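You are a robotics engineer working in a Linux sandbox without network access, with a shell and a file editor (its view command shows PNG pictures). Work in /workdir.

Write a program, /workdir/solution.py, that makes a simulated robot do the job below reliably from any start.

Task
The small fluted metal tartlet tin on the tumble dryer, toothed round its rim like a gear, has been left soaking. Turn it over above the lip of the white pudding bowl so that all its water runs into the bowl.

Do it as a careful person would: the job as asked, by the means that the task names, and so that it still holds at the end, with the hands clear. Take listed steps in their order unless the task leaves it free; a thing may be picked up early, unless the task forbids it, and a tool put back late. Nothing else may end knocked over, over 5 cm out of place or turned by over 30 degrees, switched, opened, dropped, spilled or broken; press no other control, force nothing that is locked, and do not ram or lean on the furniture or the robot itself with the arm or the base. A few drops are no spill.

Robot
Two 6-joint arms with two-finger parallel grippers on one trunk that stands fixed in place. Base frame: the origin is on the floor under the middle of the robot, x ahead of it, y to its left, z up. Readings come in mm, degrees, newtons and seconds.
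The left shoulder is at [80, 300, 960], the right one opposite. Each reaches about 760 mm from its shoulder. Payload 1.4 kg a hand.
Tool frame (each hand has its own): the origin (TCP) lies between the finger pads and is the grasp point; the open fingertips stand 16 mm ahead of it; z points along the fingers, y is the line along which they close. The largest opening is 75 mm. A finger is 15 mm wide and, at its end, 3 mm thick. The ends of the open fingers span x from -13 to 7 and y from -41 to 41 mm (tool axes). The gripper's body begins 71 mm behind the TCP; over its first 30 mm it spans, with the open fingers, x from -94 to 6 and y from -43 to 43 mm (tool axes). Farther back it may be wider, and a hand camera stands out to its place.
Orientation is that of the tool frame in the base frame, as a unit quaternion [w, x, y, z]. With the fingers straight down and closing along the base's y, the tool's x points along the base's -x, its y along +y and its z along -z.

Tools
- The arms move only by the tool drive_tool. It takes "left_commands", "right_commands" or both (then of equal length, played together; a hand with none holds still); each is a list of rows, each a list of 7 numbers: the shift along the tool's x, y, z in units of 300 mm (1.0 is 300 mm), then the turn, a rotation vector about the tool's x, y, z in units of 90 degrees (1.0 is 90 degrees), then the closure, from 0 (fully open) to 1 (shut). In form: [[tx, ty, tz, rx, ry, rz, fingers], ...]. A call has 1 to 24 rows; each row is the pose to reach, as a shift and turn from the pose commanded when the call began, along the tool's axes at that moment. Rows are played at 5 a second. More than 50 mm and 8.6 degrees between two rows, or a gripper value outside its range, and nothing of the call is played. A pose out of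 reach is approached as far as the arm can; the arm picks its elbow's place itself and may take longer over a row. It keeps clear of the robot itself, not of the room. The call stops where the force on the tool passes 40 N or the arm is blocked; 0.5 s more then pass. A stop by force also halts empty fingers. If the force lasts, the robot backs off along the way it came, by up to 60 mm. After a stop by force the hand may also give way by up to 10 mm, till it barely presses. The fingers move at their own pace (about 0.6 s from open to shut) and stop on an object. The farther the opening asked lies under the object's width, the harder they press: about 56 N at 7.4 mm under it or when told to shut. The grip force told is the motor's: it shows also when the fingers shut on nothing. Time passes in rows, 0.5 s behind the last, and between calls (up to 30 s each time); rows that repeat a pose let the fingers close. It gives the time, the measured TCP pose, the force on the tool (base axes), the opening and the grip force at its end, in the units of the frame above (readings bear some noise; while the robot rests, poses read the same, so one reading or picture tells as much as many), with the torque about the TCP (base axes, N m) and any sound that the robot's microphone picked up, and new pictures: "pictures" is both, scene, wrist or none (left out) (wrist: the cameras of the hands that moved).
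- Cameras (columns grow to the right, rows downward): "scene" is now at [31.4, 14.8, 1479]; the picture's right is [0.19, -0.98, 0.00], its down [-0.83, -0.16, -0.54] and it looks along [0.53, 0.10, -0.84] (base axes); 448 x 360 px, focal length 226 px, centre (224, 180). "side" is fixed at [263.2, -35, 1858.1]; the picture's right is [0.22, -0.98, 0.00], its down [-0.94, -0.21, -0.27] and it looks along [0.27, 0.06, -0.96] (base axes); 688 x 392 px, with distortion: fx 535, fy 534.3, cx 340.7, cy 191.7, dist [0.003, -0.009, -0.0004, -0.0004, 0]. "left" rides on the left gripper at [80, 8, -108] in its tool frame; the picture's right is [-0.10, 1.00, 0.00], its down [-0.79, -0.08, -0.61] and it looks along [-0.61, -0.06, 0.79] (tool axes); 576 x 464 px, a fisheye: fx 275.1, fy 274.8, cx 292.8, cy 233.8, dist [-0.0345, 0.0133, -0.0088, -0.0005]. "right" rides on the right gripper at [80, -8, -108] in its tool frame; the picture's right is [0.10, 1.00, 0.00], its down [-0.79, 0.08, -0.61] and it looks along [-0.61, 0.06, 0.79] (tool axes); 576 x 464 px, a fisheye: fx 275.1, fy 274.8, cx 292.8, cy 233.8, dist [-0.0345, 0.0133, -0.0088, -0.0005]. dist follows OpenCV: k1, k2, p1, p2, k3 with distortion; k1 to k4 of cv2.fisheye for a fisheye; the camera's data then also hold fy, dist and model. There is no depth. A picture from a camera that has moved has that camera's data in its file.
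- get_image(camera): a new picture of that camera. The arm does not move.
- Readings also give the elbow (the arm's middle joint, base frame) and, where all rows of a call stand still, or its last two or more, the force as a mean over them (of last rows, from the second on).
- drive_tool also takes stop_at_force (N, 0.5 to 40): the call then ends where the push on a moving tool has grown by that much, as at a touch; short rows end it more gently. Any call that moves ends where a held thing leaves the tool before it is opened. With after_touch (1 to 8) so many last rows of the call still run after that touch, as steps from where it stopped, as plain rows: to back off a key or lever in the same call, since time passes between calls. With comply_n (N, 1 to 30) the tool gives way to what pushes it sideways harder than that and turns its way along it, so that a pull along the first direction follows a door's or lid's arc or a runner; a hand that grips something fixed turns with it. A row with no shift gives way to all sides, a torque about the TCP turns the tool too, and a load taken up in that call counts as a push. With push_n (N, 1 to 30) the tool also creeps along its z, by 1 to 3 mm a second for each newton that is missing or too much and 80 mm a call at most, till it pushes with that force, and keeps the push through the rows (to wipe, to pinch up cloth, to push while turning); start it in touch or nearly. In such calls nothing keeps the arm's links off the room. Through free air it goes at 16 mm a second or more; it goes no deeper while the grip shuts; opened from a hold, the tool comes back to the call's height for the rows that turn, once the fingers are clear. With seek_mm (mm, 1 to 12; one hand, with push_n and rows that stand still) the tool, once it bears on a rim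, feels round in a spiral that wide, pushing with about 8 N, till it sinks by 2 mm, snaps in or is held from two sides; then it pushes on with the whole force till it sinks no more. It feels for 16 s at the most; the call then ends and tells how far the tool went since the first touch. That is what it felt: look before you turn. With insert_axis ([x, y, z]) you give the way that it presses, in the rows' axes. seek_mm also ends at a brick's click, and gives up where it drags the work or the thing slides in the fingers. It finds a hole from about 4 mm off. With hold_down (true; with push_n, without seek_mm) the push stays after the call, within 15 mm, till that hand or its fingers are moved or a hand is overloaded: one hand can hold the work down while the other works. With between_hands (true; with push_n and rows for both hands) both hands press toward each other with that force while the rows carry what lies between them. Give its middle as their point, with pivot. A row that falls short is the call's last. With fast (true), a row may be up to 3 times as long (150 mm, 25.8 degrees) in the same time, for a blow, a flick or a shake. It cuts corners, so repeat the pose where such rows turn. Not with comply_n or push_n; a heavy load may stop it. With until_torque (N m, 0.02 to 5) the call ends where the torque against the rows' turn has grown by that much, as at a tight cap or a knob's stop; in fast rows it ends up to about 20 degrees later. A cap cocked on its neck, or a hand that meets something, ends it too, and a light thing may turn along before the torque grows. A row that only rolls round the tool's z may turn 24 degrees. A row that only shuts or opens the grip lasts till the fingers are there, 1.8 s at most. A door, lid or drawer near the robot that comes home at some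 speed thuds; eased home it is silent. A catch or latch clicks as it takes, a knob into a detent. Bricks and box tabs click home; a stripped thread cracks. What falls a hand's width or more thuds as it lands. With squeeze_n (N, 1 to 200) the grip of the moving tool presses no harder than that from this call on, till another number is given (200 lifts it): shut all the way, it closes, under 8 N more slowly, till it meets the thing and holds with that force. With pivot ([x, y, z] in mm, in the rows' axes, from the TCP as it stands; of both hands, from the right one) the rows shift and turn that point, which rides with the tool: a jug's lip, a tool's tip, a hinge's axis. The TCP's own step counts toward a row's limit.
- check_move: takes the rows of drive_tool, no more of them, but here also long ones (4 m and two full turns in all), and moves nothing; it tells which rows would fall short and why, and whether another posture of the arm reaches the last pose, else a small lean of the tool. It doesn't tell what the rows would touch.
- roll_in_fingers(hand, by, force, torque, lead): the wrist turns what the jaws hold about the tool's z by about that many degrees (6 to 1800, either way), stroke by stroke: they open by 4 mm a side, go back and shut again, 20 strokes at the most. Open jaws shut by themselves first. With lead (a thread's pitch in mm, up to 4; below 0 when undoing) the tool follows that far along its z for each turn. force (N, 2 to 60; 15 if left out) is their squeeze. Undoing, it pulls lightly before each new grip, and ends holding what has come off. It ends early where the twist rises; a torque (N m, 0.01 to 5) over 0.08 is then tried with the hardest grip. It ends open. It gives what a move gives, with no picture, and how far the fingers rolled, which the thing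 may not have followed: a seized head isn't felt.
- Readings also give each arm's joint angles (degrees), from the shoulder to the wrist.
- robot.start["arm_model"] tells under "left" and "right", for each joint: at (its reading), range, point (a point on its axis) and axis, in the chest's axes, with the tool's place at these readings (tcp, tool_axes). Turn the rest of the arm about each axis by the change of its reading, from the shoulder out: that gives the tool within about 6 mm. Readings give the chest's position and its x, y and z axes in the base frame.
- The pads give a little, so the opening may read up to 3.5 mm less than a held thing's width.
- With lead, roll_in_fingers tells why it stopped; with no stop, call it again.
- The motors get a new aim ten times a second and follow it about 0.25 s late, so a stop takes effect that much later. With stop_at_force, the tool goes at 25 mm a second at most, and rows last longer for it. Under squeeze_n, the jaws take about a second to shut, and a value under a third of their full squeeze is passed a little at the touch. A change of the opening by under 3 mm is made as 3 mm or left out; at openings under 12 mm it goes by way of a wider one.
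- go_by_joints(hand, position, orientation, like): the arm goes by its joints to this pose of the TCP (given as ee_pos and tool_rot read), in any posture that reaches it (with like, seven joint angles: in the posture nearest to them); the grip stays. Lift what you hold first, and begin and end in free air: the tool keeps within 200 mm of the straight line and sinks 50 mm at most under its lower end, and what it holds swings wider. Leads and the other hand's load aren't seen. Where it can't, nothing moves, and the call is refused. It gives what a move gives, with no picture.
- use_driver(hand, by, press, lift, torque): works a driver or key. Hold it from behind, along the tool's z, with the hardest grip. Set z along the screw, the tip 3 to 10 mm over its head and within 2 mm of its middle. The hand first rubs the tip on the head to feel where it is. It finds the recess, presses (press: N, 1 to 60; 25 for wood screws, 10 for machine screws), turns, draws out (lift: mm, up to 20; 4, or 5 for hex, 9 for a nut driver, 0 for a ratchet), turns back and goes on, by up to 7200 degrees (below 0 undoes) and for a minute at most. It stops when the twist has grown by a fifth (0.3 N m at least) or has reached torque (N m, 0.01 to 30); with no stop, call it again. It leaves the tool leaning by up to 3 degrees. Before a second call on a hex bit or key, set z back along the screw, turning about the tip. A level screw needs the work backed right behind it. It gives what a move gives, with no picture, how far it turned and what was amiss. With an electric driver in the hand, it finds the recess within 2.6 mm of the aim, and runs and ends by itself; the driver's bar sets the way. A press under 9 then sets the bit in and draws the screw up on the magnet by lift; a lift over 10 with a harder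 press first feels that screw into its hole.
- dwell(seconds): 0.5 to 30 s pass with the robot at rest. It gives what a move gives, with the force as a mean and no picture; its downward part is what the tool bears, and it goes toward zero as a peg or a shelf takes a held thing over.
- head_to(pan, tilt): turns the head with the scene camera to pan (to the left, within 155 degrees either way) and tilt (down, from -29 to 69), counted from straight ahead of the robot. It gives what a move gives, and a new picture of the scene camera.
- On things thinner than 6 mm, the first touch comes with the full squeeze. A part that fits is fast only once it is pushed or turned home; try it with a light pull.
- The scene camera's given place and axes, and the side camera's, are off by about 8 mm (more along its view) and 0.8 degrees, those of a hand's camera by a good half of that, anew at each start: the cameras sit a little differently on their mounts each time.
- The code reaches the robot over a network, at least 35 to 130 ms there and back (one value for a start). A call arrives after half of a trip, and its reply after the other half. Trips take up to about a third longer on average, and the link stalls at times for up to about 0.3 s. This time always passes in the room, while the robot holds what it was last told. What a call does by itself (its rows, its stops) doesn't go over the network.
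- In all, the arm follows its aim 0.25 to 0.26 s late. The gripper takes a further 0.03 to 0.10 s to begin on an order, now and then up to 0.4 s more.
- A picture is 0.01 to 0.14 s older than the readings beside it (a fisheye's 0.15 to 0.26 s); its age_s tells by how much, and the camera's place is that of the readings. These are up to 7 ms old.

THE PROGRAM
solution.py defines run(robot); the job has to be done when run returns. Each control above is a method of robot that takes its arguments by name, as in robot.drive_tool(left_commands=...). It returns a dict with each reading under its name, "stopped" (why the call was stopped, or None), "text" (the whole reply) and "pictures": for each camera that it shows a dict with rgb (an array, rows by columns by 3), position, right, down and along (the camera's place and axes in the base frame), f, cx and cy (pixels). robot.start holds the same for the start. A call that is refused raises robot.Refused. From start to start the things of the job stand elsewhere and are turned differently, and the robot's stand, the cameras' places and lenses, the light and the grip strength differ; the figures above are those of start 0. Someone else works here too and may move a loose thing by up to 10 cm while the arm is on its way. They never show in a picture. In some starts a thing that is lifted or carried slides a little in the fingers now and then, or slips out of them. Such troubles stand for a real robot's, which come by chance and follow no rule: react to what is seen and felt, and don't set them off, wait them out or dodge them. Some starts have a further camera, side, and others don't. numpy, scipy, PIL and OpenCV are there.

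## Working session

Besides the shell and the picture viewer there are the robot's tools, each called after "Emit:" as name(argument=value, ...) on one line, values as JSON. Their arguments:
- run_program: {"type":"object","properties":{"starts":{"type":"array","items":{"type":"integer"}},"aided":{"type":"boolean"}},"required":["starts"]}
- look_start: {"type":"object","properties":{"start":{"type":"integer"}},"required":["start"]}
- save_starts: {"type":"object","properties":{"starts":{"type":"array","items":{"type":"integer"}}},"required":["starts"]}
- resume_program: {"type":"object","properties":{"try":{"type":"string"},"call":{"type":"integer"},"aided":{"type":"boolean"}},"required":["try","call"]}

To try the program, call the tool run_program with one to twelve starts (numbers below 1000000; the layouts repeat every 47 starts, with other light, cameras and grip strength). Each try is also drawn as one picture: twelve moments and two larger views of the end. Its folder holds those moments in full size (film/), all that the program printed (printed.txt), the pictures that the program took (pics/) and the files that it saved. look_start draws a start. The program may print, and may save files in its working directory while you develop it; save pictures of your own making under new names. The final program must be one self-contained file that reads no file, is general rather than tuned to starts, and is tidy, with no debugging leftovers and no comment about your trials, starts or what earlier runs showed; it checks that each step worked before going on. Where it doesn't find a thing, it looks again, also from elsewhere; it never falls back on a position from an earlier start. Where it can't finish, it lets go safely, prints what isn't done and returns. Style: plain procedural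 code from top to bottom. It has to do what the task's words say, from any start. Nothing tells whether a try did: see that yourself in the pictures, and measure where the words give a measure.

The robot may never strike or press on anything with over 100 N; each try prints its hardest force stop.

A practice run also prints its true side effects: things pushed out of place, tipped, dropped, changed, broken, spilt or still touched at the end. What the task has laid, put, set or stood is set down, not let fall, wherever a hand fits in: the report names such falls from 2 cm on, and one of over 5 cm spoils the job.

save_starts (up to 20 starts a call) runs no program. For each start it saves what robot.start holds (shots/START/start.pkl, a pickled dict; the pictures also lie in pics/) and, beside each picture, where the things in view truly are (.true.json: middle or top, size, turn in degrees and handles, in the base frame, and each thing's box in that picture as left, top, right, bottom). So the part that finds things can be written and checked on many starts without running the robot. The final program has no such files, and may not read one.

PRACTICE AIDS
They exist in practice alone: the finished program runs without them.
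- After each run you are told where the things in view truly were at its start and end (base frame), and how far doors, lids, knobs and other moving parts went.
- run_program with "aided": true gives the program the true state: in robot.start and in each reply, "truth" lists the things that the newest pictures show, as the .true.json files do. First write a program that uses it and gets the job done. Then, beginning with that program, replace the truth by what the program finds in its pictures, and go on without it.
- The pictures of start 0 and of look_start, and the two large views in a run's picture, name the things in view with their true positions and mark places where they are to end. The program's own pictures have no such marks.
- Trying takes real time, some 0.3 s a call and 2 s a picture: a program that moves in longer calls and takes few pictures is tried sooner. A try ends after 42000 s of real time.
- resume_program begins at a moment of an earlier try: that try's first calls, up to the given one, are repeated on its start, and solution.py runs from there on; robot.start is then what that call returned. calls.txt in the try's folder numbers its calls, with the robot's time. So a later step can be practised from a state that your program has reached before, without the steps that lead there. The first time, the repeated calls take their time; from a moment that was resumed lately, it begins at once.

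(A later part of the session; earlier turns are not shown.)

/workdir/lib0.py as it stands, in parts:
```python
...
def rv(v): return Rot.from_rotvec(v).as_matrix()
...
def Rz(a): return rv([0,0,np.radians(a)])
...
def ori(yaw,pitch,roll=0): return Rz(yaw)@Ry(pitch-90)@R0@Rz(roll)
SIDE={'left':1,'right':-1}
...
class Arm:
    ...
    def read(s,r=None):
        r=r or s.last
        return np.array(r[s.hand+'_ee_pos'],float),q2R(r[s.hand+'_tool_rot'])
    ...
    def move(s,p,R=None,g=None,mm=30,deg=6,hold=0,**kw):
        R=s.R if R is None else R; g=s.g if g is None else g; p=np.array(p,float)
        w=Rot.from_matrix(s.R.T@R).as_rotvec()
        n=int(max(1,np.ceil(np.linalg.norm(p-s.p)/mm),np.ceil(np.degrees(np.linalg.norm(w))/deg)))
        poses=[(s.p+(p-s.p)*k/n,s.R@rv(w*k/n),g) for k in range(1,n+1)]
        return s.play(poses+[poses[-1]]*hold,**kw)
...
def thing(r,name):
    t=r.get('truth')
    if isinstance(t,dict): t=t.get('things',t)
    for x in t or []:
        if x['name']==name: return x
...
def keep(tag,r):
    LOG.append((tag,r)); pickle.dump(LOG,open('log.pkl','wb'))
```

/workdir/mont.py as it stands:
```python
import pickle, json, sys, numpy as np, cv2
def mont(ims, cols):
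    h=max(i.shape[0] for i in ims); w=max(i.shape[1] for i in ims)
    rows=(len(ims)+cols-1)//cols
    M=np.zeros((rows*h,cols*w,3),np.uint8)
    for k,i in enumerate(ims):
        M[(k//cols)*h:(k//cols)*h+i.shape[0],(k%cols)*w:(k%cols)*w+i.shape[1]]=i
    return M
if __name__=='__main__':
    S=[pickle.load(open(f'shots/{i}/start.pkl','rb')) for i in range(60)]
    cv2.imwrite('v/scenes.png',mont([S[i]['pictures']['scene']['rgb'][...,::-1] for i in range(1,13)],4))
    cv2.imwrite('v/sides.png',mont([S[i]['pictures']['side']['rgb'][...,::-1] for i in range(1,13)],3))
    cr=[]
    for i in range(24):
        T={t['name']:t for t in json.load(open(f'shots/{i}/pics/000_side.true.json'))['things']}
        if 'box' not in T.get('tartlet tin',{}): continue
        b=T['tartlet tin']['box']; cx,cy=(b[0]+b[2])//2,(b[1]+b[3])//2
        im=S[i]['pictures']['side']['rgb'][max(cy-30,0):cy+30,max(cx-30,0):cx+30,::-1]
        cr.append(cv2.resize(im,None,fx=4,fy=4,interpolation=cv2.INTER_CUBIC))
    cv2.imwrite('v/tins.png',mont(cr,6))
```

Emit:
run_program(starts=[0], aided=true)

```text
start 0: the program ran to its end; ended at 50 s after 30 calls; force stops 0; side effects: none; picture: runs/005_start0/film.png
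truly, at the start (base frame, mm): tartlet tin middle [557.0, 162.0, 863.0], turned 11.0 degrees; pudding bowl middle [554.0, 2.0, 880.0], turned 164.0 degrees; washing machine start button middle [414.0, 295.0, 760.0], slid to -0.0 (shut 0.0, open 2.0); tumble dryer start button middle [394.0, -335.0, 760.0], slid to -0.0 (shut 0.0, open 2.0); tumble dryer power button middle [394.0, -230.0, 760.0], slid to -0.0 (shut 0.0, open 2.0); washing machine power button middle [414.0, 400.0, 760.0], slid to -0.0 (shut 0.0, open 2.0); tumble dryer water tank middle [468.0, 108.0, 768.0], slid to 0.0 (shut 0.0, open 200.0); tumble dryer program dial middle [386.0, -75.0, 776.0], turned to -0.0 degrees (shut 0.0, open 315.0); washing machine program dial middle [406.0, 555.0, 776.0], turned to -0.0 degrees (shut 0.0, open 315.0); sock middle [669.0, 398.0, 855.0], its own corners (two of the hem, then the upper outer ends) [[526.0, 527.0, 859.0], [603.0, 336.0, 852.0], [850.0, 313.0, 853.0], [849.0, 393.0, 855.0]], the middle of its top edge [621.0, 418.0, 852.0], 100% lying open; egg cup middle [720.0, 150.0, 877.0], turned -180.0 degrees
truly, at the end (base frame, mm): tartlet tin middle [562.0, 157.0, 863.0], turned -3.0 degrees; pudding bowl middle [554.0, 12.0, 880.0], turned 165.0 degrees; egg cup middle [720.0, 150.0, 877.0], turned -180.0 degrees; tumble dryer water tank middle [468.0, 108.0, 768.0], slid to 0.0 (shut 0.0, open 200.0); tumble dryer power button middle [394.0, -230.0, 760.0], slid to -0.0 (shut 0.0, open 2.0); sock middle [669.0, 398.0, 855.0], its own corners (two of the hem, then the upper outer ends) [[526.0, 527.0, 859.0], [603.0, 336.0, 852.0], [850.0, 313.0, 853.0], [849.0, 393.0, 855.0]], the middle of its top edge [621.0, 418.0, 852.0], 100%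 lying open; tumble dryer start button middle [394.0, -335.0, 760.0], slid to -0.0 (shut 0.0, open 2.0); tumble dryer program dial middle [386.0, -75.0, 776.0], turned to -0.0 degrees (shut 0.0, open 315.0)
truly, parts that move: washing machine start button slides from 0 (shut) to 2 (open) mm: -0 at the start, -0 to -0 on the way, -0 at the end; tumble dryer start button slides from 0 (shut) to 2 (open) mm: -0 at the start, -0 to -0 on the way, -0 at the end; tumble dryer power button slides from 0 (shut) to 2 (open) mm: -0 at the start, -0 to -0 on the way, -0 at the end; washing machine power button slides from 0 (shut) to 2 (open) mm: -0 at the start, -0 to -0 on the way, -0 at the end; tumble dryer water tank slides from 0 (shut) to 200 (open) mm: 0 at the start, 0 to 0 on the way, 0 at the end; tumble dryer program dial turns from 0 (shut) to 315 (open) degrees: -0 at the start, -0 to -0 on the way, -0 at the end; washing machine program dial turns from 0 (shut) to 315 (open) degrees: -0 at the start, -0 to -0 on the way, -0 at the end
foot_top_z': [913.0, 941.0]}
pour0 12 t 21.2 cmd [551.4   5.3 952. ] err [ -1.2   2.1 -11.9] rot err [0.5 1.8 0.4] F [6.1, -3.6, 0.7] gap 56.1 15.9 q [32.0, 37.0, 0.0, 74.2, 23.2, 90.6, -13.2]
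{'centre': [559.0, 0.0, 921.0], 'yaw': -39.0, 'tilt': 11, 'foot_top_z': [901.0, 941.0]}
[]
pour1 26 t 23.1 cmd [552.9   6.  958.2] err [ -0.1   2.4 -11.5] rot err [0.5 1.6 0.2] F [5.3, -3.6, -1.8] gap 56.1 16.1 q [33.1, 31.8, 0.0, 86.5, 8.4, 91.6, -27.1]
{'centre': [564.0, 1.0, 930.0], 'yaw': -50.0, 'tilt': 24, 'foot_top_z': [903.0, 958.0]}
[]
pour2 40 t 24.9 cmd [554.4   6.6 964.9] err [  0.7   1.  -10. ] rot err [0.7 1.5 0.3] F [6.1, -4.2, -0.4] gap 56.1 16.1 q [34.3, 28.6, 0.0, 96.5, -6.0, 92.9, -41.4]
{'centre': [569.0, 1.0, 942.0], 'yaw': -60.0, 'tilt': 38, 'foot_top_z': [910.0, 975.0]}
[]
pour3 54 t 26.8 cmd [555.7   6.9 972. ] err [ 1.3  1.2 -8.8] rot err [0.3 1.2 0.3] F [2.4, -1.3, -4.2] gap 56.1 16.4 q [35.2, 27.4, 0.0, 105.3, -21.5, 93.9, -55.6]
{'centre': [573.0, 2.0, 954.0], 'yaw': -68.0, 'tilt': 53, 'foot_top_z': [919.0, 990.0]}
[]
pour4 69 t 28.7 cmd [556.6   7.1 979.4] err [1.8 0.6 3.5] rot err [-0.2  0.3  0.3] F [0.8, -0.6, 1.8] gap 56.1 16.1 q [35.9, 27.4, 0.0, 111.4, -36.0, 94.9, -70.4]
{'centre': [575.0, 2.0, 980.0], 'yaw': -74.0, 'tilt': 69, 'foot_top_z': [945.0, 1014.0]}
[]
pour5 84 t 30.6 cmd [557.1   7.1 987.1] err [1.4 1.9 3.9] rot err [-0.5  0.3  0.3] F [1.0, 0.8, 2.3] gap 56.1 16.3 q [36.1, 30.7, 0.0, 115.8, -51.6, 95.3, -85.2]
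{'centre': [576.0, 4.0, 993.0], 'yaw': -77.0, 'tilt': 84, 'foot_top_z': [962.0, 1023.0]}
[]
pour6 99 t 32.5 cmd [557.    7.1 994.9] err [2.3 1.6 2.2] rot err [-0.2  0.4  0.4] F [1.3, 0.1, 3.3] gap 56.1 16.4 q [36.1, 36.5, 0.0, 117.0, -65.8, 95.4, -100.4]
{'centre': [575.0, 3.0, 1003.0], 'yaw': -77.0, 'tilt': 99, 'foot_top_z': [971.0, 1036.0]}
[]
pour7 114 t 34.4 cmd [ 556.4    6.9 1002.5] err [-0.9 -0.3 -1.2] rot err [0.  0.9 0. ] F [-2.7, 1.5, 2.5] gap 56.1 15.7 q [36.0, 43.1, 0.0, 116.2, -78.6, 94.9, -115.3]
{'centre': [570.0, 0.0, 1011.0], 'yaw': -74.0, 'tilt': 113, 'foot_top_z': [975.0, 1048.0]}
[]
{'centre': [559.0, 158.0, 926.0], 'yaw': -3.0, 'tilt': 2, 'foot_top_z': [912.0, 939.0]}
down t 46.2 cmd [552.4 162.3 874.1] err [ 0.4 -1.6  6.6] rot err [-0.3 -0.6 -0.3] F [3.2, -1.6, 3.4] gap 56.1 16.4 q [17.6, 31.2, 0.0, 94.3, 14.4, 98.5, 10.3]
{'centre': [562.0, 157.0, 863.0], 'yaw': -3.0, 'tilt': 0, 'foot_top_z': [850.0, 876.0]}
{'centre': [562.0, 157.0, 863.0], 'yaw': -3.0, 'tilt': 0, 'foot_top_z': [850.0, 875.0]}
```

```bash
cd /workdir; head -9 runs/005_start0/printed.txt; python3 - <<'E'
import sys; sys.path.insert(0,'/workdir')
from cam import *; from mont import mont; import pickle
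LOG=dict(pickle.load(open('/workdir/runs/005_start0/log.pkl','rb')))
ims=[LOG[t]['pictures']['left']['rgb'][::-1,::-1,::-1][130:400,110:470] for t in ('down','grip','lift','over','pour0','pour1','pour2','pour3','pour4','pour7')]
ims+=[LOG[t]['pictures']['right']['rgb'][::-1,::-1,::-1][130:400,110:470] for t in ('rp1','rp2','rp3','rp5','rp7')]
cv2.imwrite('/workdir/v/a.png',mont(ims,5))
E
```

```text
down t 10.6 cmd [552.4 162.3 874.1] err [1.7 0.4 7.6] rot err [-0.2 -0.4 -0.2] F [0.8, 0.3, 2.5] gap 75.0 0.1 q [17.4, 31.4, 0.0, 93.6, 15.3, 98.3, 10.3]
{'centre': [557.0, 162.0, 863.0], 'yaw': 11.0, 'tilt': 0, 'foot_top_z': [850.0, 875.0]}
grip t 14.0 cmd [552.4 162.3 874.1] err [1.9 0.2 6.6] rot err [-0.  -0.6 -0. ] F [-1.2, 0.3, 1.5] gap 56.1 16.1 q [17.5, 31.6, 0.0, 93.8, 14.8, 98.7, 10.3]
{'centre': [564.0, 161.0, 863.0], 'yaw': -2.0, 'tilt': 0, 'foot_top_z': [850.0, 876.0]}
lift t 16.6 cmd [552.4 162.3 954.1] err [ -1.8   2.2 -13.4] rot err [0.5 1.7 0. ] F [-0.5, -0.5, -4.4] gap 56.1 16.5 q [17.3, 28.9, 0.0, 82.6, 31.0, 98.6, 10.2]
{'centre': [559.0, 162.0, 921.0], 'yaw': -2.0, 'tilt': 2, 'foot_top_z': [907.0, 936.0]}
solution.py:92: RuntimeWarning: invalid value encountered in arccos
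  up=Rs@u; tilt=np.degrees(np.arccos(up[2]))
over t 19.4 cmd [550.1   4.4 946.1] err [-0.4  3.4  0.9] rot err [0.3 0.2 0.6] F [-11.8, 6.5, -3.4] gap 56.1 15.9 q [30.9, 42.6, 0.0, 60.0, 37.8, 90.3, 0.2]
```

View /workdir/v/a.png

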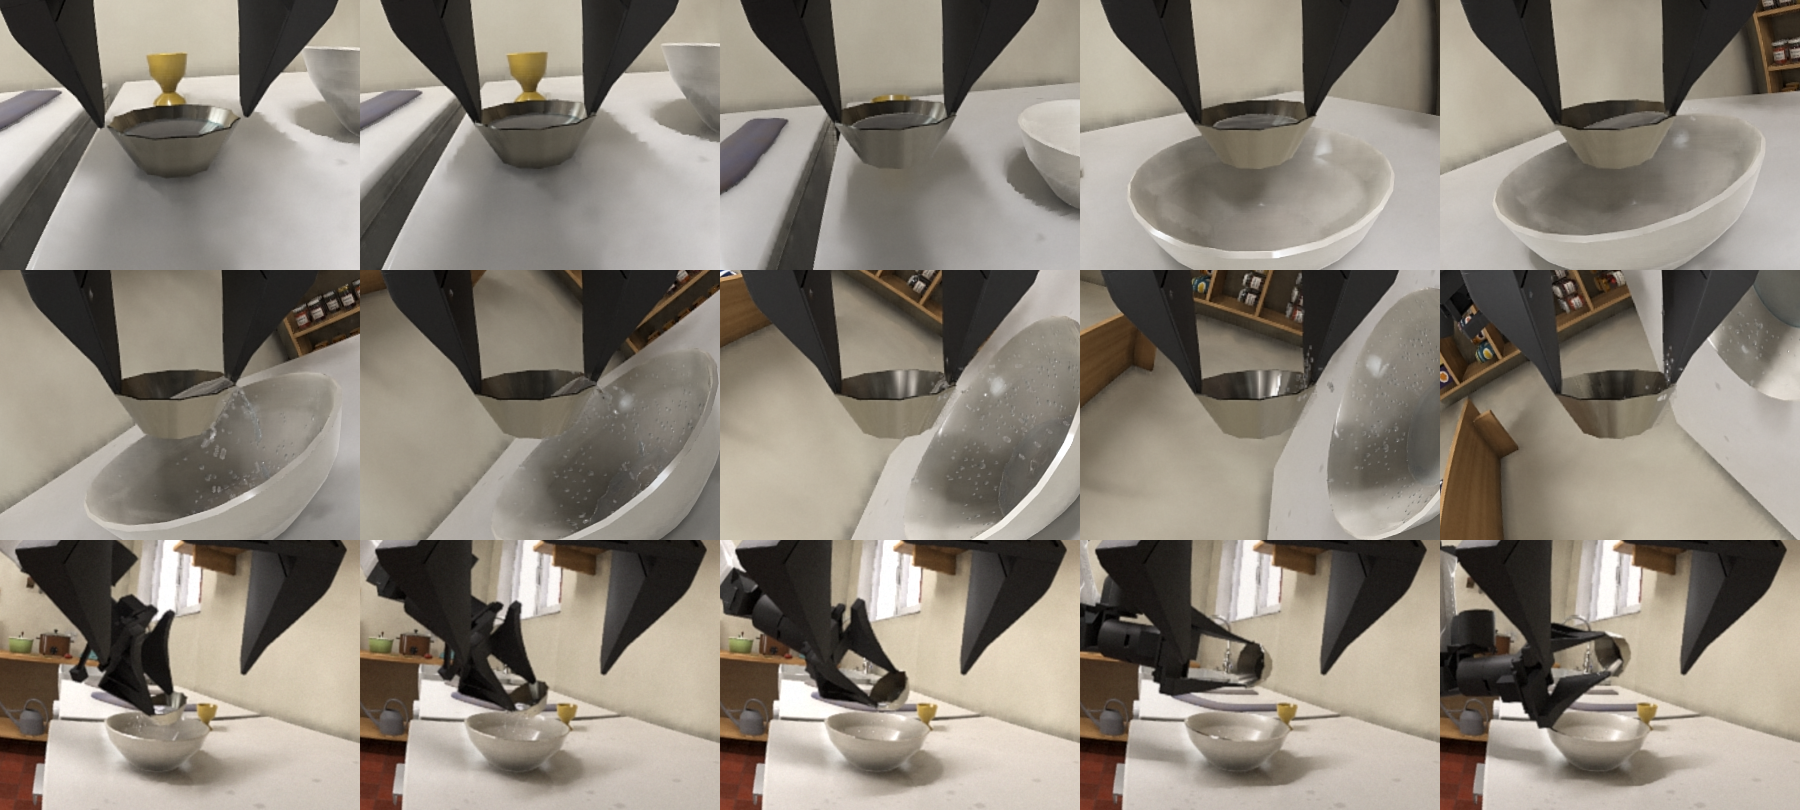

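```bash
cd /workdir
cat >> lib0.py <<'E'
def settle(A,p,R,tol=1.5,n=4,**kw):
    for i in range(n):
        pr,Rr=A.read(); e=p-pr; w=Rot.from_matrix(R@Rr.T).as_rotvec()
        if np.abs(e).max()<tol and np.degrees(np.linalg.norm(w))<1: break
        A.move(A.p+e,rv(w)@A.R,mm=8,**kw)
    pr,Rr=A.read()
    print('  settle',i,'err',pr-p,np.degrees(Rot.from_matrix(Rr@R.T).as_rotvec()),'off',A.p-p)
def goto(A,p,R,**kw):
    A.move(p,R,**kw); settle(A,p,R)
def step(A,d,**kw):
    return A.move(A.p+np.array(d,float),**kw)
def snap(A,tag):
    r=A.robot.get_image(camera=A.hand); rr=dict(A.last); rr.update(pictures=r['pictures'],truth=r.get('truth')); rr['hand']=A.hand
    keep(tag,rr); t=thing(rr,'tartlet tin')
    p,R=A.read()
    if t: print(tag,'t',A.last['time'],'tin',t['centre'],'yaw',t['yaw'],'tilt',t['tilt'],'in hand',R.T@(np.array(t['centre'])-p),'gap',A.last[A.hand+'_finger_gap'])
    else: print(tag,'no tin')
    return rr
E
cat > e3.py <<'E'
def run(robot):
    keep('start',robot.start)
    tin=np.array(thing(robot.start,'tartlet tin')['centre']); 
    keep('head',robot.head_to(pan=-5,tilt=48))
    dl=np.hypot(*(tin[:2]-[60,300])); dr=np.hypot(*(tin[:2]-[60,-300]))
    hand='left' if dl<dr+60 else 'right'
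    A=Arm(robot,hand); s=SIDE[hand]
    A.move(A.p+[0,0,100])
    C=np.array([-6.,0,0])
    for rep in range(2):
        yaw=np.degrees(np.arctan2(tin[1]-300*s,tin[0]-60)); P=42
        R=ori(yaw,P); f=Rz(yaw)@[1,0,0]
        A.move(np.array([tin[0],tin[1],875+90])-R@C-45*f,R); r=snap(A,'look%d'%rep)
        T=thing(r,'tartlet tin'); tin=np.array(T['centre'])
        yaw=np.degrees(np.arctan2(tin[1]-300*s,tin[0]-60))
        ph=T['yaw']+(15 if rep==0 else 0); yaw=ph+30*round((yaw-ph)/30); print('yaw',yaw,'rel',(T['yaw']-yaw+30)%60-30)
        R=ori(yaw,P); f=Rz(yaw)@[1,0,0]
        g=np.array([tin[0],tin[1],873.])-R@C
        goto(A,g-40*f+[0,0,40],R); r=snap(A,'near%d'%rep)
        t2=np.array(thing(r,'tartlet tin')['centre'])
        if np.abs(t2-tin).max()>3: print('MOVED',tin,t2); tin=t2; continue
        step(A,[0,0,-30],mm=10); settle(A,g-40*f,R); snap(A,'low%d'%rep)
        step(A,40*f,mm=8); settle(A,g,R); snap(A,'in%d'%rep)
        A.move(A.p,g=1,hold=7,squeeze_n=20); snap(A,'grip%d'%rep)
        step(A,[0,0,35],mm=7); snap(A,'lift%d'%rep)
        step(A,[0,0,70],mm=10); snap(A,'high%d'%rep)
        step(A,-80*f,mm=10); snap(A,'car%d'%rep)
        step(A,80*f,mm=10); snap(A,'car2%d'%rep)
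        step(A,[0,0,-80],mm=10); settle(A,g,R); snap(A,'down%d'%rep)
        A.move(A.p,g=0,hold=4); step(A,-40*f,mm=10); step(A,[0,0,90]); r=snap(A,'off%d'%rep)
        tin=np.array(thing(r,'tartlet tin')['centre'])
E
cat lib0.py e3.py > solution.py
```

```text
(no output)
```

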